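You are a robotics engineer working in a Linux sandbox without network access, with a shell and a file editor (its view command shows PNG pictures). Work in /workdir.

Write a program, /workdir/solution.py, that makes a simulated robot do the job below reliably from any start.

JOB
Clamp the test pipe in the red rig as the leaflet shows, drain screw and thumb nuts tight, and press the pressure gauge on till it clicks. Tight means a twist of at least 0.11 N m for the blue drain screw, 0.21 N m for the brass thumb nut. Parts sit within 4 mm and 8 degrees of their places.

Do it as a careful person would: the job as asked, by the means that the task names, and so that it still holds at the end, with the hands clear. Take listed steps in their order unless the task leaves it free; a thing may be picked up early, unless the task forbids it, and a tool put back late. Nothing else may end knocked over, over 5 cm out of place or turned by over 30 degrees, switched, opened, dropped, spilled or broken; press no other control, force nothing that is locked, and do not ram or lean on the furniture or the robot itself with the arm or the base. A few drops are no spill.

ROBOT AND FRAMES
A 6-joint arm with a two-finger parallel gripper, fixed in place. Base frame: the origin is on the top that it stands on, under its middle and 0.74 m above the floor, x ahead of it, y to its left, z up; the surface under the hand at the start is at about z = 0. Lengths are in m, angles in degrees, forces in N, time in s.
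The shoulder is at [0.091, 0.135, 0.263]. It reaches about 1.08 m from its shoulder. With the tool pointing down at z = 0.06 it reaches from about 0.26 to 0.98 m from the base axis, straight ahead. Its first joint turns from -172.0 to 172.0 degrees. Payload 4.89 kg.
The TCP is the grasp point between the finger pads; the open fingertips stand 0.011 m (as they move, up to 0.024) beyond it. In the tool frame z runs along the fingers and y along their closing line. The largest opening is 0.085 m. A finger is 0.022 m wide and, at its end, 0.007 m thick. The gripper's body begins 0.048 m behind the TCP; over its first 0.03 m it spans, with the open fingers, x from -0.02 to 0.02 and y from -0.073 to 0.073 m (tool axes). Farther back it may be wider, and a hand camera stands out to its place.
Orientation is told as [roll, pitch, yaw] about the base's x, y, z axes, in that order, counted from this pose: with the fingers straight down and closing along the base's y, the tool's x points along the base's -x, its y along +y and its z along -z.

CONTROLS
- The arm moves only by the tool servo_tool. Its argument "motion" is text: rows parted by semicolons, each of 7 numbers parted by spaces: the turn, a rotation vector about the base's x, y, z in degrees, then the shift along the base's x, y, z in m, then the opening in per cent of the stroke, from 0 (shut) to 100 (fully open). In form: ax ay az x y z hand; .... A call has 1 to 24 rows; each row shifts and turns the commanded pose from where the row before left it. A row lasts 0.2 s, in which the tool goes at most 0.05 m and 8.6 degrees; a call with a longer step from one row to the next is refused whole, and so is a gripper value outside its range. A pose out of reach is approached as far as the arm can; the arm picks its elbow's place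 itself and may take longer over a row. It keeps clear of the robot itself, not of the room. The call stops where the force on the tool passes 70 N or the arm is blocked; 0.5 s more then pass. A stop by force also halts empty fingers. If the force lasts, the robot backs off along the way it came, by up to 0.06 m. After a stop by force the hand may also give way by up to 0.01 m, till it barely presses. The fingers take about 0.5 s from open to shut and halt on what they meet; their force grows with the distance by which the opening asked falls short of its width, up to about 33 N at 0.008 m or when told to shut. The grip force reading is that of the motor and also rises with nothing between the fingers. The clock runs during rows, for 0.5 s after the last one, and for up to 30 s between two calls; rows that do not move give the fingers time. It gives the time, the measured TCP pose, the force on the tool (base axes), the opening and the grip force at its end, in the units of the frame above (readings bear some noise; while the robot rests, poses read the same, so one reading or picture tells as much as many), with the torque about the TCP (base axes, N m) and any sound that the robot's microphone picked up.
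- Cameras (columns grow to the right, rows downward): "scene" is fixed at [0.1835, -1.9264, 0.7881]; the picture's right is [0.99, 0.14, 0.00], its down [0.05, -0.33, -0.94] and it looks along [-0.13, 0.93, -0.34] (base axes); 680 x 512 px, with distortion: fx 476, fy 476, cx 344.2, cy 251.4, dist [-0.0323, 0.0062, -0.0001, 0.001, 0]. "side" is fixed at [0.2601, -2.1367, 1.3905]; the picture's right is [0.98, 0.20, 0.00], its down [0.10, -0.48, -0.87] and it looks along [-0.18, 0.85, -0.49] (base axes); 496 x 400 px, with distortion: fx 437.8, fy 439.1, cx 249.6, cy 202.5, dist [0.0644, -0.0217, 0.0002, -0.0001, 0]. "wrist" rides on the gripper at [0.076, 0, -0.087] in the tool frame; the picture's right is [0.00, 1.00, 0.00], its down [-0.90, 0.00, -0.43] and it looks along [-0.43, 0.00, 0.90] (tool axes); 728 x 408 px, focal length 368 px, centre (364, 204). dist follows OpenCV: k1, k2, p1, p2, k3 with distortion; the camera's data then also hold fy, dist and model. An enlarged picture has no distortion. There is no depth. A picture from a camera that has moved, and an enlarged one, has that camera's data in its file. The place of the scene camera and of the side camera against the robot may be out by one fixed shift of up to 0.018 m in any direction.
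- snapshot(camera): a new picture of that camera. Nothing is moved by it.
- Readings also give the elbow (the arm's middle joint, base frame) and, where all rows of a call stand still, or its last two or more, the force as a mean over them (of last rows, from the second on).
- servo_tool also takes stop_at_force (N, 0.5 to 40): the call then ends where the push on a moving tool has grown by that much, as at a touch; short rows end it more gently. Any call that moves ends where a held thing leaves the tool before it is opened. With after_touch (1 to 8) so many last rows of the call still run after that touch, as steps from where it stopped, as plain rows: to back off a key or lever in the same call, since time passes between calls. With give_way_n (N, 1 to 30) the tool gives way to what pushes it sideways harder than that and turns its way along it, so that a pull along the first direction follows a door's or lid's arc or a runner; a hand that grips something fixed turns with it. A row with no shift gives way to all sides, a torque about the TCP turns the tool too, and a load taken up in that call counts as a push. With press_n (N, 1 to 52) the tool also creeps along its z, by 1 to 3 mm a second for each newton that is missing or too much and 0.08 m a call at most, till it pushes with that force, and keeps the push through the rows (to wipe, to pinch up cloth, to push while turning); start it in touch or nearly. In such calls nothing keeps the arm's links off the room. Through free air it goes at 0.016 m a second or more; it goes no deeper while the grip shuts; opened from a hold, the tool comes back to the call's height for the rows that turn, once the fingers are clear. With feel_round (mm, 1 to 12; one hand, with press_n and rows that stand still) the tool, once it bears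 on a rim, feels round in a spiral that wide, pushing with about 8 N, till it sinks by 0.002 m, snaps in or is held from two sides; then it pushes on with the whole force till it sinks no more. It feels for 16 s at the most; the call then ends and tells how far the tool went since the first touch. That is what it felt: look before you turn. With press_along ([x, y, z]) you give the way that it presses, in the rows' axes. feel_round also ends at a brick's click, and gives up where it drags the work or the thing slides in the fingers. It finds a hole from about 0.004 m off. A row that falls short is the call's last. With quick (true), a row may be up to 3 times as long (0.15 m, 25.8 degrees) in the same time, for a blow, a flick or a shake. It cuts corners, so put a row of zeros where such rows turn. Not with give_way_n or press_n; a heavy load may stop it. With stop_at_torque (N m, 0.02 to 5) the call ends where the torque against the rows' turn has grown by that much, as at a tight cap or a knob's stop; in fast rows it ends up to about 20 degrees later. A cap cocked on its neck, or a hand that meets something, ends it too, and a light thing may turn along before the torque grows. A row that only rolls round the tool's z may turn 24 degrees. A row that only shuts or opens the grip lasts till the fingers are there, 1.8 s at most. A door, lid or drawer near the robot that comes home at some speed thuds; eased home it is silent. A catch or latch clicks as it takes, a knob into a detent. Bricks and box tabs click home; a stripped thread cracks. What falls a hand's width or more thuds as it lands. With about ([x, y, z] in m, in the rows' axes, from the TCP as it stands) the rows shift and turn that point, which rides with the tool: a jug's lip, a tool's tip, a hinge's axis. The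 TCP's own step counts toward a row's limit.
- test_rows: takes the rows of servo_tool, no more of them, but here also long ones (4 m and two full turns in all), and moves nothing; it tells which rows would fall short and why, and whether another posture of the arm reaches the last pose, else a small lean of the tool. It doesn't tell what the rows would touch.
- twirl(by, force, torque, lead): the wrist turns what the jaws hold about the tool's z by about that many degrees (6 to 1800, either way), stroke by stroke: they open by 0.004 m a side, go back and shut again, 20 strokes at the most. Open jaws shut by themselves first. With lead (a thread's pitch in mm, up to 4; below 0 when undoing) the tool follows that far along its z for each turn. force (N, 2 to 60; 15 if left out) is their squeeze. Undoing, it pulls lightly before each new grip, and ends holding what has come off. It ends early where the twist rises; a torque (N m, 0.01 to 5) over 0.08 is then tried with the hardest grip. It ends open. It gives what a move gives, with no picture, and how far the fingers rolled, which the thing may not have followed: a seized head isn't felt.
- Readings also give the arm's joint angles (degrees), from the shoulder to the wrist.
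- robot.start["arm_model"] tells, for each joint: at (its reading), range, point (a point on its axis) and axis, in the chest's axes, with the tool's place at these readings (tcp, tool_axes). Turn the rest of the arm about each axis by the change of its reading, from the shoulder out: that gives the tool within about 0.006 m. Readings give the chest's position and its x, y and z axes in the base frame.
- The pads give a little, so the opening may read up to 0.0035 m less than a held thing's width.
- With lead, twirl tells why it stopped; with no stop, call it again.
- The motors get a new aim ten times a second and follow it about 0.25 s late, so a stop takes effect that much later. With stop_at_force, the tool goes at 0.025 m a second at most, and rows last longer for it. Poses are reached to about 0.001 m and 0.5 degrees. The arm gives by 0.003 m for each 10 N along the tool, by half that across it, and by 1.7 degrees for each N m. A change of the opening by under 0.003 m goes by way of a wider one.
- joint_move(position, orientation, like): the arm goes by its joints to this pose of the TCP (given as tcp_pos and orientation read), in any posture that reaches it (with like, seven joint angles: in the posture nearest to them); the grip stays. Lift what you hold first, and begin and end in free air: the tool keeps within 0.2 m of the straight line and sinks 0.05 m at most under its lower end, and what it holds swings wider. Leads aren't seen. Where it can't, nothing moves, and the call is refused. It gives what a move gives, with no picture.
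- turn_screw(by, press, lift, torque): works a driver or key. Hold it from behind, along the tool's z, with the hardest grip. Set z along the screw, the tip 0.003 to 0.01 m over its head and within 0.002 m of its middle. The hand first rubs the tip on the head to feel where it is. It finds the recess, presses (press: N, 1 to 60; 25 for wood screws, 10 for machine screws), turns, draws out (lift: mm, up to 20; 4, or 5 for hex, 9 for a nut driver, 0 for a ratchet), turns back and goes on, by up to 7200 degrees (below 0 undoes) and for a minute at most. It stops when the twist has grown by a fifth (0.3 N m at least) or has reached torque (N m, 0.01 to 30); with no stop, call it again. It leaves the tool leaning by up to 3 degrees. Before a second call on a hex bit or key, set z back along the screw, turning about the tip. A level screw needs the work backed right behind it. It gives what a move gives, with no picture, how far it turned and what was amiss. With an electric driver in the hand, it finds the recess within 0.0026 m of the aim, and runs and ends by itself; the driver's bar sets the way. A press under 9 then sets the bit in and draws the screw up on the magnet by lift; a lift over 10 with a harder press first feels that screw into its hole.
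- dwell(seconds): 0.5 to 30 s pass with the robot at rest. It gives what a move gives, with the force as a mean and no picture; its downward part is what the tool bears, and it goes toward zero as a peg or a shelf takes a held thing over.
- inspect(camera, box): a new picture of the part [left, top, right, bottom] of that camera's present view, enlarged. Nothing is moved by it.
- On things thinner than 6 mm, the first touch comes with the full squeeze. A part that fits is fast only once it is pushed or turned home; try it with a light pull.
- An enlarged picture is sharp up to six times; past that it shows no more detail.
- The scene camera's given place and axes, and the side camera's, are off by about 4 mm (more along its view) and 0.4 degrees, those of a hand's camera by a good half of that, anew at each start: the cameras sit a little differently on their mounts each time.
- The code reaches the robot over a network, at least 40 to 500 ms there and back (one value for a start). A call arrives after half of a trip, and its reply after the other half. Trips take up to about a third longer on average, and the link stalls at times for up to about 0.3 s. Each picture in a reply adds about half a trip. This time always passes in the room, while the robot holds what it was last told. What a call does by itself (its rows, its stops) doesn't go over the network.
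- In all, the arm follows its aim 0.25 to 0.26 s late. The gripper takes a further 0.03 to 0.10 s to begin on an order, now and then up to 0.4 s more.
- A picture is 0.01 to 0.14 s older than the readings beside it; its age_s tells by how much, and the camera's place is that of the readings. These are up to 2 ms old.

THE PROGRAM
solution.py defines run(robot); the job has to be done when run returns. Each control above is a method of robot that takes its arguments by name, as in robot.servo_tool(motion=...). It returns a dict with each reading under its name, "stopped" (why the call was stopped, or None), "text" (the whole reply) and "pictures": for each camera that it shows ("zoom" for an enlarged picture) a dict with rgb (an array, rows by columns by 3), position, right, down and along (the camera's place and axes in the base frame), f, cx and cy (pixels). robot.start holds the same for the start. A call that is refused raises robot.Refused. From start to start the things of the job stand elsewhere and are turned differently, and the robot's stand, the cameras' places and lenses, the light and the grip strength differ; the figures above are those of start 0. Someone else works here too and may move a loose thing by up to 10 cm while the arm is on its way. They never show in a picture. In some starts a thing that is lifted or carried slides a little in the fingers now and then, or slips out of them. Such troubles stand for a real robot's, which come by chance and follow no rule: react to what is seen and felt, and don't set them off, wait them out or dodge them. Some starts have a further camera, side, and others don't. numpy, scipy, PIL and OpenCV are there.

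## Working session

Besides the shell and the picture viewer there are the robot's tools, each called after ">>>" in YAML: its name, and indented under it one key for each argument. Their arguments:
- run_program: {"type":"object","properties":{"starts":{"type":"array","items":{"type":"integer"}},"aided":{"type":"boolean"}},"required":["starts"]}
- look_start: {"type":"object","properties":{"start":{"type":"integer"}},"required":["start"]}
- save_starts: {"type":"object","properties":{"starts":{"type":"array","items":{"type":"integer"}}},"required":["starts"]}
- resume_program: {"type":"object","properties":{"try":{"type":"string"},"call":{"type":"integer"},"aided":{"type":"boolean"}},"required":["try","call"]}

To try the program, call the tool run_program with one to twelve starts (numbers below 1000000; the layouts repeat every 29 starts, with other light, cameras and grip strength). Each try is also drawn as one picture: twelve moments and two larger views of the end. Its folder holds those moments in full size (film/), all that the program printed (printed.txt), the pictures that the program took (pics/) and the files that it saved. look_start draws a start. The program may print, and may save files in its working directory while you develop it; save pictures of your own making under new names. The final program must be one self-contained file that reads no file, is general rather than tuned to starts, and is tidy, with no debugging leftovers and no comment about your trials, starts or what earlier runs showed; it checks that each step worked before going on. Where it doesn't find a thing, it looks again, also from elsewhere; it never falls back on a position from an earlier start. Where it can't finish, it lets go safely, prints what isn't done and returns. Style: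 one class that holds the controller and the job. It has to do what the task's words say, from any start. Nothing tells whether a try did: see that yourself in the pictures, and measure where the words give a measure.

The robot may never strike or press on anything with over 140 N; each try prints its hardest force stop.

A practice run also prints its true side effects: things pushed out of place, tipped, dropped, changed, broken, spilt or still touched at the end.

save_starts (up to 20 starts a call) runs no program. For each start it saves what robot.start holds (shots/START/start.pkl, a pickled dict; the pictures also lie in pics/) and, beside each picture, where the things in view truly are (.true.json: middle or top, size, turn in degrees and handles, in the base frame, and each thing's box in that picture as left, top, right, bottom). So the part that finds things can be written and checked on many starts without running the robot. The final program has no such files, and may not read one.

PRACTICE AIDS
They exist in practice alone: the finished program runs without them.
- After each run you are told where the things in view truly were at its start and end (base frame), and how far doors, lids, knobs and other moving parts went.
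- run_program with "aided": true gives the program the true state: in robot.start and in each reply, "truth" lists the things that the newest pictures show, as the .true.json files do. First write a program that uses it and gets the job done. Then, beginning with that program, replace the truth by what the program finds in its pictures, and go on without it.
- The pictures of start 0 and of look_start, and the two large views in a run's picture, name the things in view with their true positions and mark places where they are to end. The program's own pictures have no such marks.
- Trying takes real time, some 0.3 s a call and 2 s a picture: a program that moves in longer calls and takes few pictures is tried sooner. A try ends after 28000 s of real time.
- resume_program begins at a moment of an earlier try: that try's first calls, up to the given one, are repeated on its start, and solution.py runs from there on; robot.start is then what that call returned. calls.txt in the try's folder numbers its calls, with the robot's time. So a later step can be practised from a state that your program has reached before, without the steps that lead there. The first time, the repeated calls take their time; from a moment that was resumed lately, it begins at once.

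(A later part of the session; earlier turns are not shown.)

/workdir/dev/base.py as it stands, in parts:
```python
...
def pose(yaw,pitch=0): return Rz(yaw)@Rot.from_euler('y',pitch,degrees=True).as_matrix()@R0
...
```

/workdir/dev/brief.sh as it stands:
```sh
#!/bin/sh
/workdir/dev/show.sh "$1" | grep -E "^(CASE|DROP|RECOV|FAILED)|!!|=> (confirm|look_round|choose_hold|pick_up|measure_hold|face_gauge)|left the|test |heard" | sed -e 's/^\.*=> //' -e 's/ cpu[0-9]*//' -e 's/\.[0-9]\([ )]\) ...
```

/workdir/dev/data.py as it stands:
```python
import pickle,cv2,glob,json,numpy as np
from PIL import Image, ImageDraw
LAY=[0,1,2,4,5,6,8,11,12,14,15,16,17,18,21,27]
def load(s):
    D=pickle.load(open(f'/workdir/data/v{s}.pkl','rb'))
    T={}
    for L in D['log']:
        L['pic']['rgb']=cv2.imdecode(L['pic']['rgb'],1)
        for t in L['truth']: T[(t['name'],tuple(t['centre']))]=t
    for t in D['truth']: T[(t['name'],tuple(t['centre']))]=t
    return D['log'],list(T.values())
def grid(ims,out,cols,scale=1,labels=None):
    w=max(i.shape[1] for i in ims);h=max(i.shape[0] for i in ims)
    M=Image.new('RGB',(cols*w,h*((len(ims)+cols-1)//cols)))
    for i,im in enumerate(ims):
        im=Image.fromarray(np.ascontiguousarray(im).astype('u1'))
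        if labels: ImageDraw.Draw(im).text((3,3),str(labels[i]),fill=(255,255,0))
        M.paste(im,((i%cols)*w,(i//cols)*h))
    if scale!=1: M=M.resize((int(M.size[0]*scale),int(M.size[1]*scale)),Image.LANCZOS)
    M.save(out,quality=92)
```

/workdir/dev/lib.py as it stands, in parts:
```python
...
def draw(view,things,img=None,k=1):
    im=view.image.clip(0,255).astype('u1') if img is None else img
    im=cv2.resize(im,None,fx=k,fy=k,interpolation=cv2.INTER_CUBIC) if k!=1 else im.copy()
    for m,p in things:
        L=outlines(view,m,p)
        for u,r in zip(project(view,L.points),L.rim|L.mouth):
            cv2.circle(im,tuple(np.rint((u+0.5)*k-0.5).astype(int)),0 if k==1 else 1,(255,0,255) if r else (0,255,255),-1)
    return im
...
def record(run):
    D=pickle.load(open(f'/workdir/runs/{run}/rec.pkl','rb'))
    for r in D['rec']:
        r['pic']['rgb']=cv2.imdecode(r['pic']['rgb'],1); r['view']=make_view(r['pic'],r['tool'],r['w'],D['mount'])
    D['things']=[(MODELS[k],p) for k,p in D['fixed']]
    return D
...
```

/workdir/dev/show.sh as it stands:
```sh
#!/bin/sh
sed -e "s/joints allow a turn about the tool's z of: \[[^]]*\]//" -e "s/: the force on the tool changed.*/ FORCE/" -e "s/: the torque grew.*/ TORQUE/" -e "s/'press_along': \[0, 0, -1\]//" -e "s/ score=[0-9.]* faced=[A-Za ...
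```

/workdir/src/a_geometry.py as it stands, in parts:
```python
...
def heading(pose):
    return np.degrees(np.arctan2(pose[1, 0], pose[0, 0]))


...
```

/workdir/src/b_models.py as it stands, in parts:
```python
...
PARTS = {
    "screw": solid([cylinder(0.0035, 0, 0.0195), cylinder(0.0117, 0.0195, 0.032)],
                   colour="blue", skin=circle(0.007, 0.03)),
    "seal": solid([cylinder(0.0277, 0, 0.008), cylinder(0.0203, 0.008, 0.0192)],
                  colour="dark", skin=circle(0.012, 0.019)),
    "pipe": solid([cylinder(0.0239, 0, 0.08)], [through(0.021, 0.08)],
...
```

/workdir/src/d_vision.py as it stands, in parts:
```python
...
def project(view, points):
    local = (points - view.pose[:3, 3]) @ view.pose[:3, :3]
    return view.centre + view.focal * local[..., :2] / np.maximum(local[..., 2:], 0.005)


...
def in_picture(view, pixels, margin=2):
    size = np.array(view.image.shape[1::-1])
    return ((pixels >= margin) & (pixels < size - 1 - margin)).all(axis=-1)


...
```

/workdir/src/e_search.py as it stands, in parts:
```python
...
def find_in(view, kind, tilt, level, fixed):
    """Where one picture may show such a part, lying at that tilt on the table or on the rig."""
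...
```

>>> run_program:
  starts: [1,2,4,5,6,11,14,15,17,18,19,21]
  aided: true

```text
start 1: the program ran to its end; ended at 753 s after 357 calls; force stops 0; side effects: none; picture: runs/022_start1/film.png
truly, at the start (base frame, m): black seal middle [0.505, -0.531, 0.01], turned 86.0 degrees; test pipe middle [0.203, -0.365, 0.04], turned 78.0 degrees; orange plug middle [0.114, -0.306, 0.026], turned 93.0 degrees; clamp bar middle [0.551, -0.414, 0.012], turned 152.0 degrees; black washer middle [0.627, -0.576, 0.004], turned -73.0 degrees; black washer middle [0.443, -0.264, 0.004], turned -41.0 degrees; blue drain screw middle [0.296, -0.371, 0.017], turned 80.0 degrees; brass thumb nut middle [0.268, -0.575, 0.008], turned -20.0 degrees; brass thumb nut middle [0.286, -0.728, 0.008], turned -127.0 degrees; pressure gauge middle [0.411, -0.371, 0.043], turned -120.0 degrees; leaflet middle [0.595, -0.218, 0.133], turned -44.0 degrees
truly, at the end (base frame, m): black seal middle [0.361, -0.445, 0.026], turned -99.0 degrees; test pipe middle [0.361, -0.445, 0.064], turned 111.0 degrees; orange plug middle [0.362, -0.445, 0.118], turned 129.0 degrees; clamp bar middle [0.361, -0.446, 0.118], turned 135.0 degrees; black washer middle [0.32, -0.405, 0.128], turned -123.0 degrees; black washer middle [0.401, -0.486, 0.128], turned -136.0 degrees; blue drain screw middle [0.311, -0.495, 0.036], turned -13.0 degrees; brass thumb nut middle [0.32, -0.404, 0.14], turned 34.0 degrees; brass thumb nut middle [0.402, -0.486, 0.14], turned 141.0 degrees; pressure gauge middle [0.362, -0.445, 0.169], turned -45.0 degrees; leaflet middle [0.595, -0.218, 0.133], turned -44.0 degrees
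screw: tight at 0.18 N m
nut: tight at 0.29 and 0.29 N m
The pipe is clamped and the gauge is on.
calls 357 pictures 41 t 752.8 cpu 69

start 2: the program ran to its end; ended at 393 s after 153 calls; force stops 0; side effects: none; picture: runs/022_start2/film.png
truly, at the start (base frame, m): black seal middle [0.196, -0.476, 0.01], turned 8.0 degrees; test pipe middle [0.24, -0.285, 0.04], turned -25.0 degrees; orange plug middle [0.354, -0.19, 0.026], turned 101.0 degrees; clamp bar middle [0.482, -0.386, 0.015], turned -53.0 degrees; black washer middle [0.42, -0.584, 0.004], turned 112.0 degrees; black washer middle [0.257, -0.384, 0.004], turned -147.0 degrees; blue drain screw middle [0.311, -0.307, 0.017], turned 20.0 degrees; brass thumb nut middle [0.564, -0.428, 0.008], turned 117.0 degrees; brass thumb nut middle [0.383, -0.278, 0.008], turned -24.0 degrees; pressure gauge middle [0.294, -0.538, 0.039], turned -156.0 degrees; leaflet middle [0.602, -0.198, 0.133], turned -50.0 degrees
truly, at the end (base frame, m): black seal middle [0.397, -0.41, 0.026], turned -148.0 degrees; test pipe middle [0.396, -0.41, 0.064], turned 13.0 degrees; orange plug middle [0.396, -0.41, 0.118], turned 88.0 degrees; clamp bar middle [0.482, -0.386, 0.015], turned -53.0 degrees; black washer middle [0.42, -0.584, 0.004], turned 112.0 degrees; black washer middle [0.257, -0.384, 0.004], turned -147.0 degrees; blue drain screw middle [0.347, -0.46, 0.036], turned -89.0 degrees; brass thumb nut middle [0.564, -0.428, 0.008], turned 117.0 degrees; brass thumb nut middle [0.383, -0.278, 0.008], turned -24.0 degrees; pressure gauge middle [0.294, -0.538, 0.039], turned -156.0 degrees; leaflet middle [0.602, -0.198, 0.133], turned -50.0 degrees
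Trying again, as the screw doesn't get tight.
screw: tight at 0.20 N m
Trying again, as the hand has no room to grip the bar.
Trying again, as the hand has no room to grip the bar.
Trying again, as the hand has no room to grip the bar.
Trying again, as the hand has no room to grip the bar.
Stopped, as the hand has no room to grip the bar. Not done: bar, washer, nut, gauge.
calls 153 pictures 21 t 392.6 cpu 52

start 4: the program ran to its end; ended at 1077 s after 461 calls; force stops 0; side effects: none; picture: runs/022_start4/film.png
truly, at the start (base frame, m): black seal middle [0.36, -0.279, 0.01], turned 19.0 degrees; test pipe middle [0.57, -0.08, 0.04], turned 41.0 degrees; orange plug middle [0.436, -0.188, 0.026], turned 136.0 degrees; clamp bar middle [0.778, -0.361, 0.011], turned 44.0 degrees; black washer middle [0.698, -0.311, 0.004], turned 19.0 degrees; blue drain screw middle [0.411, -0.083, 0.023], turned 114.0 degrees; brass thumb nut middle [0.713, -0.475, 0.008], turned -176.0 degrees; brass thumb nut middle [0.806, -0.583, 0.008], turned 101.0 degrees; pressure gauge middle [0.444, -0.511, 0.039], turned 59.0 degrees
truly, at the end (base frame, m): black seal middle [0.574, -0.304, 0.026], turned -88.0 degrees; test pipe middle [0.574, -0.304, 0.064], turned 39.0 degrees; orange plug middle [0.573, -0.304, 0.118], turned 141.0 degrees; clamp bar middle [0.572, -0.305, 0.117], turned -45.0 degrees; black washer middle [0.531, -0.263, 0.127], turned 82.0 degrees; blue drain screw middle [0.523, -0.354, 0.036], turned 0.0 degrees; brass thumb nut middle [0.532, -0.263, 0.139], turned 66.0 degrees; brass thumb nut middle [0.614, -0.345, 0.14], turned -169.0 degrees; pressure gauge middle [0.573, -0.304, 0.168], turned -45.0 degrees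; leaflet middle [0.798, -0.079, 0.133], turned -45.0 degrees
screw: tight at 0.17 N m
Trying again, as the pipe has left the fingers.
Trying again, as the pipe has left the fingers.
Trying again, as the bar has left the fingers.
nut: tight at 0.27 and 0.30 N m
The pipe is clamped and the gauge is on.
calls 461 pictures 53 t 1076.5 cpu 88

start 5: the program ran to its end; ended at 1072 s after 450 calls; force stops 0; side effects: none; picture: runs/022_start5/film.png
truly, at the start (base frame, m): black seal middle [0.392, -0.396, 0.01], turned 49.0 degrees; test pipe middle [0.291, -0.439, 0.04], turned 174.0 degrees; orange plug middle [0.185, -0.579, 0.026], turned -112.0 degrees; clamp bar middle [0.457, -0.712, 0.006], turned 27.0 degrees; black washer middle [0.516, -0.594, 0.004], turned -62.0 degrees; black washer middle [0.471, -0.385, 0.004], turned -89.0 degrees; blue drain screw middle [0.302, -0.352, 0.017], turned 93.0 degrees; brass thumb nut middle [0.567, -0.775, 0.008], turned 177.0 degrees; brass thumb nut middle [0.636, -0.554, 0.008], turned 54.0 degrees; pressure gauge middle [0.711, -0.8, 0.039], turned 27.0 degrees; leaflet middle [0.608, -0.332, 0.133], turned -44.0 degrees
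truly, at the end (base frame, m): black seal middle [0.397, -0.552, 0.026], turned -26.0 degrees; test pipe middle [0.397, -0.552, 0.064], turned -172.0 degrees; orange plug middle [0.397, -0.552, 0.118], turned -87.0 degrees; clamp bar middle [0.397, -0.552, 0.118], turned 135.0 degrees; black washer middle [0.437, -0.593, 0.128], turned -78.0 degrees; black washer middle [0.355, -0.51, 0.128], turned 153.0 degrees; blue drain screw middle [0.347, -0.601, 0.036], turned 39.0 degrees; brass thumb nut middle [0.437, -0.592, 0.14], turned 121.0 degrees; brass thumb nut middle [0.355, -0.51, 0.14], turned 93.0 degrees; pressure gauge middle [0.397, -0.552, 0.169], turned -45.0 degrees; leaflet middle [0.608, -0.332, 0.133], turned -44.0 degrees
screw: tight at 0.18 N m
nut: tight at 0.30 and 0.43 N m
Trying again, as the gauge has left the fingers.
The pipe is clamped and the gauge is on.
calls 450 pictures 66 t 1071.4 cpu 108

start 6: the program ran to its end; ended at 819 s after 642 calls; force stops 0; side effects: none; picture: runs/022_start6/film.png
truly, at the start (base frame, m): black seal middle [0.471, -0.647, 0.01], turned 4.0 degrees; test pipe middle [0.407, -0.282, 0.04], turned -106.0 degrees; orange plug middle [0.21, -0.4, 0.026], turned 125.0 degrees; clamp bar middle [0.526, -0.431, 0.014], turned 33.0 degrees; black washer middle [0.581, -0.497, 0.004], turned -92.0 degrees; black washer middle [0.286, -0.648, 0.004], turned 128.0 degrees; blue drain screw middle [0.315, -0.165, 0.017], turned 154.0 degrees; brass thumb nut middle [0.543, -0.553, 0.008], turned 109.0 degrees; brass thumb nut middle [0.623, -0.539, 0.008], turned 90.0 degrees; pressure gauge middle [0.596, -0.835, 0.039], turned -45.0 degrees; leaflet middle [0.633, -0.258,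 0.133], turned -46.0 degrees
truly, at the end (base frame, m): black seal middle [0.396, -0.481, 0.027], turned -170.0 degrees; test pipe middle [0.398, -0.353, 0.024], turned 4.0 degrees; orange plug middle [0.21, -0.4, 0.026], turned 125.0 degrees; clamp bar middle [0.526, -0.431, 0.014], turned 33.0 degrees; black washer middle [0.581, -0.497, 0.004], turned -92.0 degrees; black washer middle [0.286, -0.648, 0.004], turned 128.0 degrees; blue drain screw middle [0.347, -0.53, 0.036], turned 2.0 degrees; brass thumb nut middle [0.543, -0.553, 0.008], turned 109.0 degrees; brass thumb nut middle [0.623, -0.539, 0.008], turned 90.0 degrees; pressure gauge middle [0.596, -0.835, 0.039], turned -45.0 degrees
screw: tight at 0.17 N m
Trying again, as the pipe has left the fingers.
Trying again, as the hand has no room to grip the pipe.
Trying again, as the hand has no room to grip the pipe.
Trying again, as the hand has no room to grip the pipe.
Stopped, as the hand has no room to grip the pipe. Not done: pipe, plug, bar, washer, nut, gauge.
calls 642 pictures 40 t 819.1 cpu 185

start 11: the program ran to its end; ended at 1305 s after 1385 calls; force stops 0; side effects: none; picture: runs/022_start11/film.png
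truly, at the start (base frame, m): black seal middle [0.245, -0.279, 0.01], turned -17.0 degrees; test pipe middle [0.062, -0.309, 0.04], turned 37.0 degrees; orange plug middle [0.39, -0.255, 0.026], turned 156.0 degrees; clamp bar middle [0.562, -0.383, 0.013], turned -30.0 degrees; black washer middle [0.408, -0.578, 0.004], turned 43.0 degrees; black washer middle [0.58, -0.573, 0.004], turned -137.0 degrees; blue drain screw middle [0.312, -0.219, 0.017], turned 95.0 degrees; brass thumb nut middle [0.27, -0.48, 0.008], turned 44.0 degrees; brass thumb nut middle [0.314, -0.655, 0.008], turned -35.0 degrees; pressure gauge middle [0.496, -0.61, 0.039], turned -30.0 degrees; leaflet middle [0.677, -0.233, 0.133], turned -46.0 degrees
truly, at the end (base frame, m): black seal middle [0.397, -0.41, 0.026], turned 174.0 degrees; test pipe middle [0.062, -0.309, 0.04], turned 37.0 degrees; orange plug middle [0.39, -0.255, 0.026], turned 156.0 degrees; clamp bar middle [0.562, -0.383, 0.013], turned -30.0 degrees; black washer middle [0.408, -0.578, 0.004], turned 43.0 degrees; black washer middle [0.58, -0.573, 0.004], turned -137.0 degrees; blue drain screw middle [0.347, -0.46, 0.036], turned -56.0 degrees; brass thumb nut middle [0.27, -0.48, 0.008], turned 44.0 degrees; brass thumb nut middle [0.314, -0.655, 0.008], turned -35.0 degrees; pressure gauge middle [0.496, -0.61, 0.039], turned -30.0 degrees; leaflet middle [0.677, -0.233, 0.133], turned -46.0 degrees
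screw: tight at 0.19 N m
Trying again, as the pipe could not be gripped.
Trying again, as the pipe could not be gripped.
Trying again, as the pipe could not be gripped.
Trying again, as the pipe could not be gripped.
Stopped, as the pipe could not be gripped. Not done: pipe, plug, bar, washer, nut, gauge.
calls 1385 pictures 15 t 1305.1 cpu 184

start 14: the program ran to its end; ended at 926 s after 427 calls; force stops 0; side effects: none; picture: runs/022_start14/film.png
truly, at the start (base frame, m): black seal middle [0.349, -0.596, 0.01], turned -65.0 degrees; test pipe middle [0.309, -0.236, 0.04], turned 4.0 degrees; orange plug middle [0.198, -0.279, 0.026], turned 104.0 degrees; clamp bar middle [0.487, -0.372, 0.016], turned -61.0 degrees; black washer middle [0.49, -0.438, 0.004], turned -141.0 degrees; black washer middle [0.556, -0.53, 0.004], turned 135.0 degrees; blue drain screw middle [0.329, -0.091, 0.017], turned -52.0 degrees; brass thumb nut middle [0.637, -0.485, 0.008], turned 163.0 degrees; brass thumb nut middle [0.589, -0.346, 0.008], turned 180.0 degrees; pressure gauge middle [0.499, -0.257, 0.039], turned -63.0 degrees
truly, at the end (base frame, m): black seal middle [0.361, -0.375, 0.026], turned 130.0 degrees; test pipe middle [0.361, -0.374, 0.064], turned 25.0 degrees; orange plug middle [0.361, -0.374, 0.118], turned 128.0 degrees; clamp bar middle [0.36, -0.375, 0.117], turned -46.0 degrees; blue drain screw middle [0.311, -0.424, 0.036], turned 111.0 degrees; brass thumb nut middle [0.32, -0.334, 0.139], turned 5.0 degrees; brass thumb nut middle [0.402, -0.416, 0.14], turned -45.0 degrees; pressure gauge middle [0.361, -0.374, 0.168], turned -45.0 degrees; leaflet middle [0.525, -0.079, 0.133], turned -45.0 degrees
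screw: tight at 0.17 N m
nut: tight at 0.26 and 0.42 N m
The pipe is clamped and the gauge is on.
calls 427 pictures 41 t 926.1 cpu 74

start 15: the program ran to its end; ended at 1060 s after 416 calls; force stops 0; side effects: none; picture: runs/022_start15/film.png
truly, at the start (base frame, m): black seal middle [0.233, -0.299, 0.01], turned -27.0 degrees; test pipe middle [0.256, -0.092, 0.04], turned -13.0 degrees; orange plug middle [0.393, -0.254, 0.026], turned -118.0 degrees; clamp bar middle [0.53, -0.193, 0.012], turned 123.0 degrees; black washer middle [0.621, -0.643, 0.004], turned 114.0 degrees; black washer middle [0.696, -0.371, 0.004], turned -46.0 degrees; blue drain screw middle [0.318, -0.218, 0.017], turned -67.0 degrees; brass thumb nut middle [0.735, -0.466, 0.008], turned -19.0 degrees; brass thumb nut middle [0.402, -0.558, 0.008], turned 155.0 degrees; pressure gauge middle [0.582, -0.51, 0.039], turned 20.0 degrees; leaflet middle [0.761, -0.188, 0.133], turned -47.0 degrees
truly, at the end (base frame, m): black seal middle [0.502, -0.375, 0.026], turned 178.0 degrees; test pipe middle [0.501, -0.376, 0.064], turned -160.0 degrees; orange plug middle [0.501, -0.376, 0.118], turned 29.0 degrees; clamp bar middle [0.501, -0.375, 0.117], turned 135.0 degrees; black washer middle [0.542, -0.416, 0.127], turned 105.0 degrees; black washer middle [0.46, -0.334, 0.127], turned -79.0 degrees; blue drain screw middle [0.453, -0.424, 0.036], turned -163.0 degrees; brass thumb nut middle [0.543, -0.416, 0.139], turned 113.0 degrees; brass thumb nut middle [0.461, -0.334, 0.139], turned 85.0 degrees; pressure gauge middle [0.501, -0.376, 0.168], turned -45.0 degrees; leaflet middle [0.761, -0.188, 0.133], turned -47.0 degrees
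screw: tight at 0.33 N m
nut: tight at 0.54 and 0.33 N m
The pipe is clamped and the gauge is on.
calls 416 pictures 45 t 1059.3 cpu 80

start 17: the program ran to its end; ended at 1056 s after 484 calls; force stops 0; side effects: none; picture: runs/022_start17/film.png
truly, at the start (base frame, m): black seal middle [0.497, -0.565, 0.01], turned -17.0 degrees; test pipe middle [0.342, -0.706, 0.04], turned -157.0 degrees; orange plug middle [0.222, -0.645, 0.026], turned -157.0 degrees; clamp bar middle [0.155, -0.375, 0.012], turned 106.0 degrees; black washer middle [0.435, -0.205, 0.004], turned -159.0 degrees; black washer middle [0.302, -0.617, 0.004], turned -63.0 degrees; blue drain screw middle [0.259, -0.822, 0.017], turned -155.0 degrees; brass thumb nut middle [0.185, -0.12, 0.008], turned 31.0 degrees; brass thumb nut middle [0.459, -0.39, 0.008], turned 133.0 degrees; pressure gauge middle [0.275, -0.278, 0.039], turned -85.0 degrees; leaflet middle [-0.002, -0.505, 0.133], turned 92.0 degrees
truly, at the end (base frame, m): black seal middle [0.31, -0.479, 0.026], turned -13.0 degrees; test pipe middle [0.31, -0.48, 0.064], turned -158.0 degrees; orange plug middle [0.31, -0.479, 0.118], turned 166.0 degrees; clamp bar middle [0.311, -0.479, 0.118], turned 90.0 degrees; black washer middle [0.31, -0.422, 0.128], turned 175.0 degrees; black washer middle [0.309, -0.538, 0.128], turned -3.0 degrees; blue drain screw middle [0.38, -0.48, 0.036], turned 33.0 degrees; brass thumb nut middle [0.31, -0.422, 0.14], turned -57.0 degrees; brass thumb nut middle [0.31, -0.538, 0.14], turned 108.0 degrees; pressure gauge middle [0.31, -0.48, 0.169], turned 90.0 degrees; leaflet middle [-0.002, -0.505, 0.133], turned 92.0 degrees
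Trying again, as the screw has left the fingers.
screw: tight at 0.18 N m
Trying again, as the pipe has left the fingers.
Trying again, as the nut has left the fingers.
nut: tight at 0.32 and 0.27 N m
The pipe is clamped and the gauge is on.
calls 484 pictures 60 t 1056.4 cpu 103

start 18: the program ran to its end; ended at 396 s after 294 calls; force stops 0; side effects: none; picture: runs/022_start18/film.png
truly, at the start (base frame, m): black seal middle [0.27, -0.344, 0.01], turned 138.0 degrees; test pipe middle [0.359, -0.076, 0.04], turned 132.0 degrees; orange plug middle [0.346, -0.284, 0.026], turned -146.0 degrees; clamp bar middle [0.513, -0.364, 0.018], turned -45.0 degrees; black washer middle [0.535, -0.314, 0.004], turned -20.0 degrees; black washer middle [0.651, -0.576, 0.004], turned -157.0 degrees; blue drain screw middle [0.161, -0.383, 0.017], turned 12.0 degrees; brass thumb nut middle [0.27, -0.472, 0.008], turned -21.0 degrees; brass thumb nut middle [0.566, -0.607, 0.008], turned 105.0 degrees; pressure gauge middle [0.663, -0.48, 0.039], turned 33.0 degrees; leaflet middle [0.64, -0.225, 0.133], turned -46.0 degrees
truly, at the end (base frame, m): black seal middle [0.27, -0.344, 0.01], turned 138.0 degrees; test pipe middle [0.359, -0.076, 0.04], turned 132.0 degrees; orange plug middle [0.346, -0.284, 0.026], turned -146.0 degrees; clamp bar middle [0.513, -0.364, 0.018], turned -45.0 degrees; black washer middle [0.535, -0.314, 0.004], turned -20.0 degrees; black washer middle [0.651, -0.576, 0.004], turned -157.0 degrees; blue drain screw middle [0.559, -0.442, 0.013], turned -110.0 degrees; brass thumb nut middle [0.27, -0.472, 0.008], turned -21.0 degrees; brass thumb nut middle [0.566, -0.607, 0.008], turned 105.0 degrees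; pressure gauge middle [0.663, -0.48, 0.039], turned 33.0 degrees; leaflet middle [0.64, -0.225, 0.133], turned -46.0 degrees
Trying again, as the screw has left the fingers.
Trying again, as the hand has no room to grip the screw.
Trying again, as the hand has no room to grip the screw.
Trying again, as the hand has no room to grip the screw.
Stopped, as the hand has no room to grip the screw. Not done: screw, seal, pipe, plug, bar, washer, nut, gauge.
calls 294 pictures 26 t 395.3 cpu 64

start 19: the program ran to its end; ended at 836 s after 401 calls; force stops 0; side effects: none; picture: runs/022_start19/film.png
truly, at the start (base frame, m): black seal middle [0.567, 0.047, 0.01], turned -124.0 degrees; test pipe middle [0.485, -0.211, 0.04], turned 155.0 degrees; orange plug middle [0.663, -0.113, 0.026], turned -44.0 degrees; clamp bar middle [0.7, -0.515, 0.006], turned -128.0 degrees; black washer middle [0.73, -0.566, 0.004], turned 144.0 degrees; black washer middle [0.575, -0.188, 0.004], turned 104.0 degrees; blue drain screw middle [0.732, -0.136, 0.017], turned 111.0 degrees; brass thumb nut middle [0.664, -0.645, 0.008], turned -62.0 degrees; brass thumb nut middle [0.568, -0.458, 0.008], turned -170.0 degrees; pressure gauge middle [0.793, -0.534, 0.039], turned -14.0 degrees
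truly, at the end (base frame, m): black seal middle [0.643, -0.305, 0.026], turned 80.0 degrees; test pipe middle [0.643, -0.304, 0.064], turned 128.0 degrees; orange plug middle [0.643, -0.304, 0.118], turned -63.0 degrees; clamp bar middle [0.643, -0.305, 0.117], turned -45.0 degrees; black washer middle [0.684, -0.345, 0.127], turned 77.0 degrees; black washer middle [0.602, -0.263, 0.127], turned 94.0 degrees; blue drain screw middle [0.594, -0.354, 0.036], turned 9.0 degrees; brass thumb nut middle [0.684, -0.345, 0.139], turned 145.0 degrees; brass thumb nut middle [0.602, -0.263, 0.139], turned 102.0 degrees; pressure gauge middle [0.643, -0.304, 0.168], turned -45.0 degrees; leaflet middle [0.871, -0.079, 0.133], turned -46.0 degrees
screw: tight at 0.26 N m
nut: tight at 0.27 and 0.35 N m
The pipe is clamped and the gauge is on.
calls 401 pictures 42 t 836.3 cpu 69

start 21: the program did not end by itself; ended at 354 s after 192 calls; force stops 0; side effects: none; picture: runs/022_start21/film.png
truly, at the start (base frame, m): black seal middle [0.223, -0.544, 0.01], turned -65.0 degrees; test pipe middle [0.144, -0.248, 0.04], turned -53.0 degrees; orange plug middle [0.325, -0.296, 0.026], turned -144.0 degrees; clamp bar middle [0.652, -0.614, 0.013], turned -51.0 degrees; blue drain screw middle [0.28, -0.381, 0.017], turned -145.0 degrees; brass thumb nut middle [0.47, -0.629, 0.008], turned 99.0 degrees; brass thumb nut middle [0.552, -0.541, 0.008], turned 106.0 degrees; pressure gauge middle [0.649, -0.503, 0.039], turned 150.0 degrees
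truly, at the end (base frame, m): black seal middle [0.396, -0.481, 0.027], turned 139.0 degrees; test pipe middle [0.189, -0.273, 0.04], turned -50.0 degrees; orange plug middle [0.325, -0.296, 0.026], turned -144.0 degrees; clamp bar middle [0.652, -0.614, 0.013], turned -51.0 degrees; black washer middle [0.369, -0.212, 0.004], turned 165.0 degrees; blue drain screw middle [0.347, -0.53, 0.036], turned 82.0 degrees; brass thumb nut middle [0.47, -0.629, 0.008], turned 99.0 degrees; brass thumb nut middle [0.552, -0.541, 0.008], turned 106.0 degrees; pressure gauge middle [0.649, -0.503, 0.039], turned 150.0 degrees; leaflet middle [0.61, -0.233, 0.133], turned -45.0 degrees
Trying again, as the screw doesn't get tight.
screw: tight at 0.20 N m
```

```bash
cd /workdir; tail -5 runs/022_start21/printed.txt; tail -4 runs/022_start21/calls.txt | cut -c1-250; dev/show.sh runs/022_start21/log.txt | tail -32 | cut -c1-230; ls runs/022_start21
```

```text
Trying again, as the screw doesn't get tight.
screw: tight at 0.20 N m
189 347.1 s snapshot
190 350.3 s test_rows
191 353.4 s servo_tool
192 353.7 s snapshot
 #164 test would fall short: row 8 9 10 (row 8: the arm would meet the robots body; short by 0.012 m and 6.0 degrees; no clear posture reaches the last pose from here; it does with the tool turned by [6.0 13.0 6.0] degrees about t
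 #165 test would fall short: row 9 11 (row 9: the arm would meet the robots body; short by 0.012 m and 6.0 degrees; no clear posture reaches the last pose from here; it does with the tool turned by [6.0 13.0 6.0] degrees about the
 #166 test would fall short: row 10 12 13 (row 10: the arm would meet the robots body; short by 0.013 m and 6.0 degrees; no clear posture reaches the last pose from here; it does with the tool turned by [6.0 13.0 6.0] degrees abou
 #167 test would fall short: row 10 12 13 14 (row 10: the arm would meet the robots body; short by 0.013 m and 6.0 degrees; no clear posture reaches the last pose from here; it does with the tool turned by [6.0 13.0 6.0] degrees a
 #168 test would fall short: row 11 13 14 15 (row 11: the arm would meet the robots body; short by 0.012 m and 6.0 degrees; no clear posture reaches the last pose from here; it does with the tool turned by [6.0 13.0 6.0] degrees a
 #169 test would fall short: row 12 14 15 (row 12: the arm would meet the robots body; short by 0.012 m and 6.0 degrees; no clear posture reaches the last pose from here; it does with the tool turned by [6.0 13.0 6.0] degrees abou
 #170 test would fall short: row 12 14 15 (row 12: the arm would meet the robots body; short by 0.012 m and 6.0 degrees; no clear posture reaches the last pose from here; it does with the tool turned by [6.0 13.0 6.0] degrees abou
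 #171 test would fall short: row 13 14 15 (row 13: the arm would meet the robots body; short by 0.012 m and 6.0 degrees; no clear posture reaches the last pose from here; it does with the tool turned by [6.0 13.0 6.0] degrees abou
 #172 test would fall short: row 14 15 20 21 (row 14: the arm would meet the robots body; short by 0.013 m and 6.0 degrees; no clear posture reaches the last pose from here; it does with the tool turned by [6.0 13.0 6.0] degrees a
 #173 test would fall short: row 14 21 22 (row 14: the arm would meet the robots body; short by 0.013 m and 6.0 degrees; no clear posture reaches the last pose from here; it does with the tool turned by [6.0 13.0 6.0] degrees abou
 #174 test would fall short: row 15 21 22 23 (row 15: the arm would meet the robots body; short by 0.012 m and 6.0 degrees; no clear posture reaches the last pose from here; it does with the tool turned by [6.0 13.0 6.0] degrees a
 #175 test would fall short: row 9 10 11 12 13 (row 9: the arm would meet the robots body; short by 0.03 m and 7.0 degrees; no clear posture reaches the last pose from here; it does with the tool turned by [6.0 13.0 6.0] degrees a
 #176 test would fall short: row 8 9 10 11 12 13 (row 8: the arm would meet the robots body; short by 0.014 m and 7.0 degrees; no clear posture reaches the last pose from here; it does with the tool turned by [6.0 13.0 6.0] degree
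 #177 test would fall short: row 16 17 18 19 20 21 22 23 (row 16: the arm would meet the robots body; short by 0.009 m and 7.0 degrees; no clear posture reaches the last pose from here)
 #178 test would fall short: row 17 18 19 20 21 22 23 (row 17: the arm would meet the robots body; short by 0.013 m and 26.0 degrees; no clear posture reaches the last pose from here)
 #179 test would fall short: row 17 18 19 20 21 22 23 (row 17: the arm would meet the robots body; short by 0.006 m and 11.0 degrees; no clear posture reaches the last pose from here)
 #180 test would fall short: row 17 18 19 20 21 22 23 (row 17: the arm cant take that pose from this posture; short by 0.005 m and 8.0 degrees; no clear posture reaches the last pose from here)
 #181 test would fall short: row 18 19 20 21 22 23 24 (row 18: the arm cant take that pose from this posture; short by 0.006 m and 9.0 degrees; no clear posture reaches the last pose from here)
 #182 test would fall short: row 18 19 20 21 22 23 24 (row 18: the arm cant take that pose from this posture; short by 0.007 m and 9.0 degrees; no clear posture reaches the last pose from here)
 #183 test would fall short: row 18 19 20 21 22 23 24 (row 18: the arm cant take that pose from this posture; short by 0.007 m and 9.0 degrees; no clear posture reaches the last pose from here)
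 #184 test would fall short: row 18 19 20 21 22 23 24 (row 18: the arm cant take that pose from this posture; short by 0.007 m and 11.0 degrees; no clear posture reaches the last pose from here)
 #185 test would fall short: row 18 19 20 21 22 23 24 (row 18: the arm cant take that pose from this posture; short by 0.008 m and 11.0 degrees; no clear posture reaches the last pose from here)
 #186 test would fall short: row 18 19 20 21 22 23 24 (row 18: the arm cant take that pose from this posture; short by 0.008 m and 11.0 degrees; no clear posture reaches the last pose from here)
 #188 t347 servo5 (158.3 -314.5 210.3) o [-3.0 35.3 -86.9] j -4.2 F [-0.18 0.42 -0.02] T [-0.01 0.0 0.02] w85.2 g0
 #189 look 18 look_at
...=> look_round None {pipe (187.9 -273.6 0.0)y2 t0.0}[0] TRUE [((189.0 -273.0 0.0) -50.0 0)] cpu49
..=> confirm False {pipe (143.9 -247.9 -0.0)y-0 t0.0} TRUE [((189.0 -273.0 0.0) -50.0 0)] cpu49
..choose_hold {pipe (187.9 -273.6 0.0)y2 t0.0} [36] 0 [1]
..=> choose_hold {(0.0 0.0 69.3)y90 t180.0 width=0.049 lean=0.000 offset=0 cost=0.003} direct cpu50
 #191 t353 servo12 (188.2 -272.5 137.4) o [0.0 0.0 -87.7] j -3.5 F [0.7 -0.6 -0.2] T [0.02 0.01 0.0] w85.2 g0
..confirm {pipe (187.9 -273.6 0.0)y2 t0.0}
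 #192 look 19 confirm
calls.txt
film
film.png
log.txt
pics
printed.txt
solution.py
```

```bash
cd /workdir; grep -m3 -A0 "test would" runs/022_start11/log.txt | cut -c1-330; grep "test would" runs/022_start11/log.txt | sed -e 's/.*(row [0-9]*: //' -e 's/;.*//' | sort | uniq -c; dev/brief.sh runs/022_start11/log.txt | grep hold | sed -n 5,22p; echo; dev/brief.sh runs/022_start6/log.txt 200| grep -v "test " | sed -n '/left the/,$p' | head -30;  dev/brief.sh runs/022_start18/log.txt 200| grep -v "test " | sed -n '/left the/,$p' | head -20
```

```text
    #104 test would fall short: row 10, 11, 13, 14 (row 10: the arm would meet the robot's body; short by 0.015 m and 3.0 degrees; no clear posture reaches the last pose from here; it does with the tool turned by [11.0, 10.0, 0.0] degrees about the base axes)
    #105 test would fall short: row 11, 12, 13, 14, 15 (row 11: the arm would meet the robot's body; short by 0.011 m and 2.0 degrees; no clear posture reaches the last pose from here; it does with the tool turned by [11.0, 10.0, 0.0] degrees about the base axes)
    #106 test would fall short: row 11, 12, 13, 14, 15, 16 (row 11: the arm would meet the robot's body; short by 0.011 m and 2.0 degrees; no clear posture reaches the last pose from here; it does with the tool turned by [11.0, 10.0, 0.0] degrees about the base axes)
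   1280 the arm would meet the robot's body
hold width=0.041 lean=0.000 cost=0.002} direct
measure_hold None in tool (1 -0 36) tilt 0 was (-0 -0 32) base (395 -408 37)y-165 t0 TRUE [((395 -409 38) 175 0)]
hold width=0.049 lean=0.000 cost=0.009} direct
hold width=0.049 lean=0.000 cost=0.066} direct
hold width=0.049 lean=0.000 cost=0.084} direct
hold width=0.049 lean=0.000 cost=0.141} direct
hold width=0.049 lean=0.000 cost=0.159} direct
hold width=0.049 lean=0.000 cost=0.216} direct
hold width=0.049 lean=0.000 cost=0.234} direct
hold width=0.049 lean=0.000 cost=0.291} direct
hold width=0.049 lean=0.000 cost=0.309} direct
hold width=0.049 lean=0.000 cost=0.366} direct
hold width=0.049 lean=0.000 cost=0.441} direct
hold width=0.049 lean=0.000 cost=6.009} direct
hold width=0.049 lean=0.000 cost=6.066} direct
hold width=0.049 lean=0.000 cost=6.084} direct
hold width=0.049 lean=0.000 cost=0.009} direct
hold width=0.049 lean=0.000 cost=0.066} direct

 #117 t266 heard: thud stopped in row 10: the held thing left the tool; the commanded pose is now the measured one
..!! feed RuntimeError(the pipe has left the fingers)
.!! fit_part RuntimeError(the pipe has left the fingers)
look_round None TRUE [((398 -353 24) 4 90)]
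look_round None TRUE [((398 -353 24) 4 90)]
look_round None TRUE [((398 -353 24) 4 90)]
look_round None TRUE [((398 -353 24) 4 90)]
look_round None TRUE [((398 -353 24) 4 90)]
look_round None TRUE [((398 -353 24) 4 90)]
look_round None TRUE [((398 -353 24) 4 90)]
look_round None TRUE [((398 -353 24) 4 90)]
look_round None TRUE [((398 -353 24) 4 90)]
look_round None TRUE [((398 -353 24) 4 90)]
look_round None TRUE [((398 -353 24) 4 90)]
look_round None TRUE [((398 -353 24) 4 90)]
look_round None TRUE [((398 -353 24) 4 90)]
look_round None {pipe (920 -947 24)y-147 t90.0}[90] TRUE [((398 -353 24) 4 90)]
...!! choose_hold RuntimeError(the hand has no room to grip the pipe)
..!! fetch RuntimeError(the hand has no room to grip the pipe)
.!! fit_part RuntimeError(the hand has no room to grip the pipe)
...!! choose_hold RuntimeError(the hand has no room to grip the pipe)
..!! fetch RuntimeError(the hand has no room to grip the pipe)
.!! fit_part RuntimeError(the hand has no room to grip the pipe)
...!! choose_hold RuntimeError(the hand has no room to grip the pipe)
..!! fetch RuntimeError(the hand has no room to grip the pipe)
.!! fit_part RuntimeError(the hand has no room to grip the pipe)
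...!! choose_hold RuntimeError(the hand has no room to grip the pipe)
..!! fetch RuntimeError(the hand has no room to grip the pipe)
.!! fit_part RuntimeError(the hand has no room to grip the pipe)
..!! feed RuntimeError(the screw has left the fingers)
.!! fit_part RuntimeError(the screw has left the fingers)
look_round None {screw (543 -438 11)y-114 t90.0}[90 66] TRUE [((559 -442 13) -110 90)]
...!! choose_hold RuntimeError(the hand has no room to grip the screw)
..!! fetch RuntimeError(the hand has no room to grip the screw)
.!! fit_part RuntimeError(the hand has no room to grip the screw)
...!! choose_hold RuntimeError(the hand has no room to grip the screw)
..!! fetch RuntimeError(the hand has no room to grip the screw)
.!! fit_part RuntimeError(the hand has no room to grip the screw)
...!! choose_hold RuntimeError(the hand has no room to grip the screw)
..!! fetch RuntimeError(the hand has no room to grip the screw)
.!! fit_part RuntimeError(the hand has no room to grip the screw)
...!! choose_hold RuntimeError(the hand has no room to grip the screw)
..!! fetch RuntimeError(the hand has no room to grip the screw)
.!! fit_part RuntimeError(the hand has no room to grip the screw)
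```

```bash
cd /workdir; ls runs/022_start21/pics | tail -8; cat runs/022_start21/pics/192_wrist.json | head -c 600; echo; ls -la --time-style=full-iso runs/022_start21 runs/022_start2/log.txt runs/022_start11/log.txt| cut -c30-; free -m; dev/show.sh runs/022_start21/log.txt | grep -v "test would" | sed -n '/fit_part.*pipe/,$p' | cut -c1-200 | head -30
```

```text
158_wrist.json
158_wrist.png
162_wrist.json
162_wrist.png
222_wrist.json
222_wrist.png
225_wrist.json
225_wrist.png

51 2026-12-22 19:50:16.234846215 +0000 runs/022_start11/log.txt
81 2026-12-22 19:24:57.498914420 +0000 runs/022_start2/log.txt



4096 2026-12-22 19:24:57.434914423 +0000 .
4096 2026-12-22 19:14:36.466942310 +0000 ..
4143 1970-01-01 00:00:00.000000000 +0000 calls.txt
4096 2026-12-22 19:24:56.774914452 +0000 film
7233 1970-01-01 00:00:00.000000000 +0000 film.png
2632 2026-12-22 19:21:30.298923725 +0000 log.txt
4096 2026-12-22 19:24:35.994915386 +0000 pics
  71 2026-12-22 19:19:15.614929773 +0000 printed.txt
7786 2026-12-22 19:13:45.374928109 +0000 solution.py
               total        used        free      shared  buff/cache   available
Mem:            3984         324        3543          13         341        3659
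Swap:              0           0           0
fit_part {pipe}
.fetch pipe [36] 0
..choose_hold {pipe (144.2 -248.0 0.0)y-1 t0.0} [36] 0 [0]
..=> choose_hold {(-0.0 -1.6 69.1)y90 t170.0 width=0.049 lean=10.000 offset=0 cost=2.034} direct cpu36
 #119 t304 servo15 (145.2 -251.1 139.0) o [0.5 10.0 -90.5] j -9.7 F [-0.2 1.3 0.5] T [0.0 0.01 -0.02] w85.0 g0
..confirm {pipe (144.2 -248.0 0.0)y-1 t0.0}
 #120 look 15 confirm
..=> confirm True {pipe (143.9 -247.9 -0.0)y-0 t0.0} TRUE [((144.0 -248.0 0.0) -53.0 0)] cpu36
..choose_hold {pipe (143.9 -247.9 -0.0)y-0 t0.0} [36] 0 [0]
..=> choose_hold {(-0.0 -1.6 69.1)y90 t170.0 width=0.049 lean=10.000 offset=0 cost=1.967} direct cpu37
..pick_up {pipe (143.9 -247.9 -0.0)y-0 t0.0} {(-0.0 -1.6 69.1)y90 t170.0 width=0.049 lean=10.000 offset=0 cost=1.967}
 #121 t306 servo1 (143.2 -249.8 138.4) o [-0.1 9.8 -90.1] j -10.1 F [-0.4 0.5 0.2] T [0.01 -0.01 0.01] w62.5 g0
 #122 t309 servo14 {stop_at_force: 5} (143.3 -248.4 99.8) o [0.0 9.8 -90.1] j -10.2 F [-0.1 0.1 0.2] T [-0.02 -0.07 -0.01] w62.5 g0 stopped in row 10 FORCE
 #123 t310 servo3 (143.5 -249.0 189.1) o [-0.1 9.6 -90.1] j -10.0 F [0.0 1.1 -0.4] T [0.0 -0.04 -0.01] w62.5 g0
..=> pick_up False cpu37
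..choose_hold {pipe (143.9 -247.9 -0.0)y-0 t0.0} [36] 0 [1]
..=> choose_hold {(0.6 -1.5 69.1)y-70 t170.0 width=0.049 lean=10.000 offset=0 cost=2.375} direct cpu37
 #125 t317 servo24 (142.5 -248.6 189.9) o [-1.1 -9.5 116.5] j 146.2 F [-0.9 -0.7 0.3] T [0.01 0.01 0.0] w85.2 g0
 #126 t318 servo4 (144.0 -249.1 138.0) o [-0.4 -10.3 110.1] j 152.9 F [0.5 0.5 1.3] T [-0.01 -0.01 -0.03] w85.2 g0
..confirm {pipe (143.9 -247.9 -0.0)y-0 t0.0}
 #127 look 16 confirm
...look_round pipe (143.9 -247.9 -0.0) [1]
 #129 t325 servo24 (157.9 -306.4 208.0) o [-20.9 25.0 -123.1] j 28.0 F [0.1 0.6 0.0] T [0.0 0.05 0.02] w85.2 g0
 #130 t327 servo7 (161.4 -322.6 207.1) o [-3.6 37.5 -87.2] j -3.2 F [0.32 0.15 0.13] T [0.01 0.01 0.01] w85.2 g0
 #131 look 17 look_at
 #188 t347 servo5 (158.3 -314.5 210.3) o [-3.0 35.3 -86.9] j -4.2 F [-0.18 0.42 -0.02] T [-0.01 0.0 0.02] w85.2 g0
 #189 look 18 look_at
...=> look_round None {pipe (187.9 -273.6 0.0)y2 t0.0}[0] TRUE [((189.0 -273.0 0.0) -50.0 0)] cpu49
..=> confirm False {pipe (143.9 -247.9 -0.0)y-0 t0.0} TRUE [((189.0 -273.0 0.0) -50.0 0)] cpu49
..choose_hold {pipe (187.9 -273.6 0.0)y2 t0.0} [36] 0 [1]cat: runs/022_start21/pics/192_wrist.json: No such file or directory
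```

View /workdir/runs/022_start21/film.png

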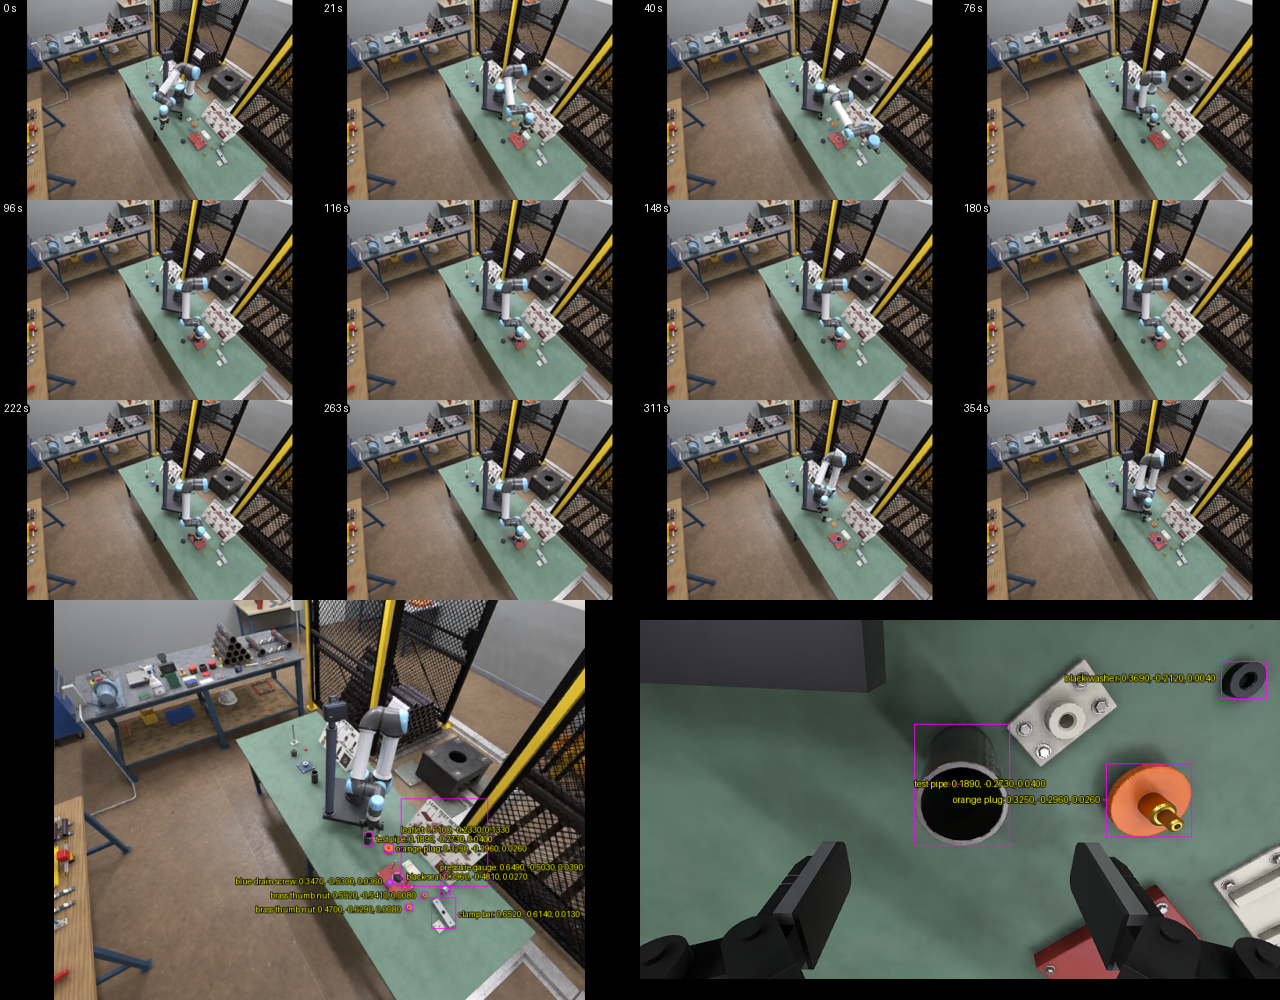

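```bash
cd /workdir; export OMP_NUM_THREADS=1 OPENBLAS_NUM_THREADS=1; cat > dev/t17.py <<'E'
from lib import *
from PIL import Image
ims=[]
for run,name,kind in (('022_start6','test pipe','pipe'),('022_start18','blue drain screw','screw'),('022_start2','clamp bar','bar')):
    D=record(run); n=0
    for i,r in enumerate(D['rec']):
        T=[t for t in r['truth'] or [] if t['name']==name and (t['tilt']>60 or kind=='bar')]
        if T and r['tag'] in('look_at','survey') and n<2 and (kind!='bar' or i>1):
            v=r['view']; c=project(v,np.array(T[0]['centre'])); 
            if not in_picture(v,c,40): continue
            n+=1
            F=find_in(v,kind,90 if kind!='bar' else 0,0,D['things'][:2])
            print(run,i,T[0]['centre'],T[0]['yaw'],T[0]['tilt'],[(f.pose[:2,3].round(3),round(heading(f.pose)),float(round(f.score,2))) for f in F])
            ims.append(draw(v,[(PARTS[kind],f.pose) for f in F[:1]]))
Image.fromarray(np.vstack([np.hstack(ims[k:k+2]) for k in (0,2,4)])).save('view/a.png')
E
python3 dev/t17.py
```

```text
022_start6 16 [0.398, -0.353, 0.024] 4.0 90 []
022_start6 17 [0.398, -0.353, 0.024] 4.0 90 [(array([ 0.401, -0.393]), -100, 0.5)]
022_start18 11 [0.221, -0.384, 0.017] 167.0 180 []
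022_start18 12 [0.221, -0.384, 0.017] 167.0 180 []
022_start2 2 [0.482, -0.386, 0.015] -53.0 17 [(array([ 0.483, -0.385]), 127, 0.83), (array([ 0.461, -0.362]), 124, 0.27)]
022_start2 6 [0.482, -0.386, 0.015] -53.0 17 [(array([ 0.478, -0.385]), 127, 0.85)]
```

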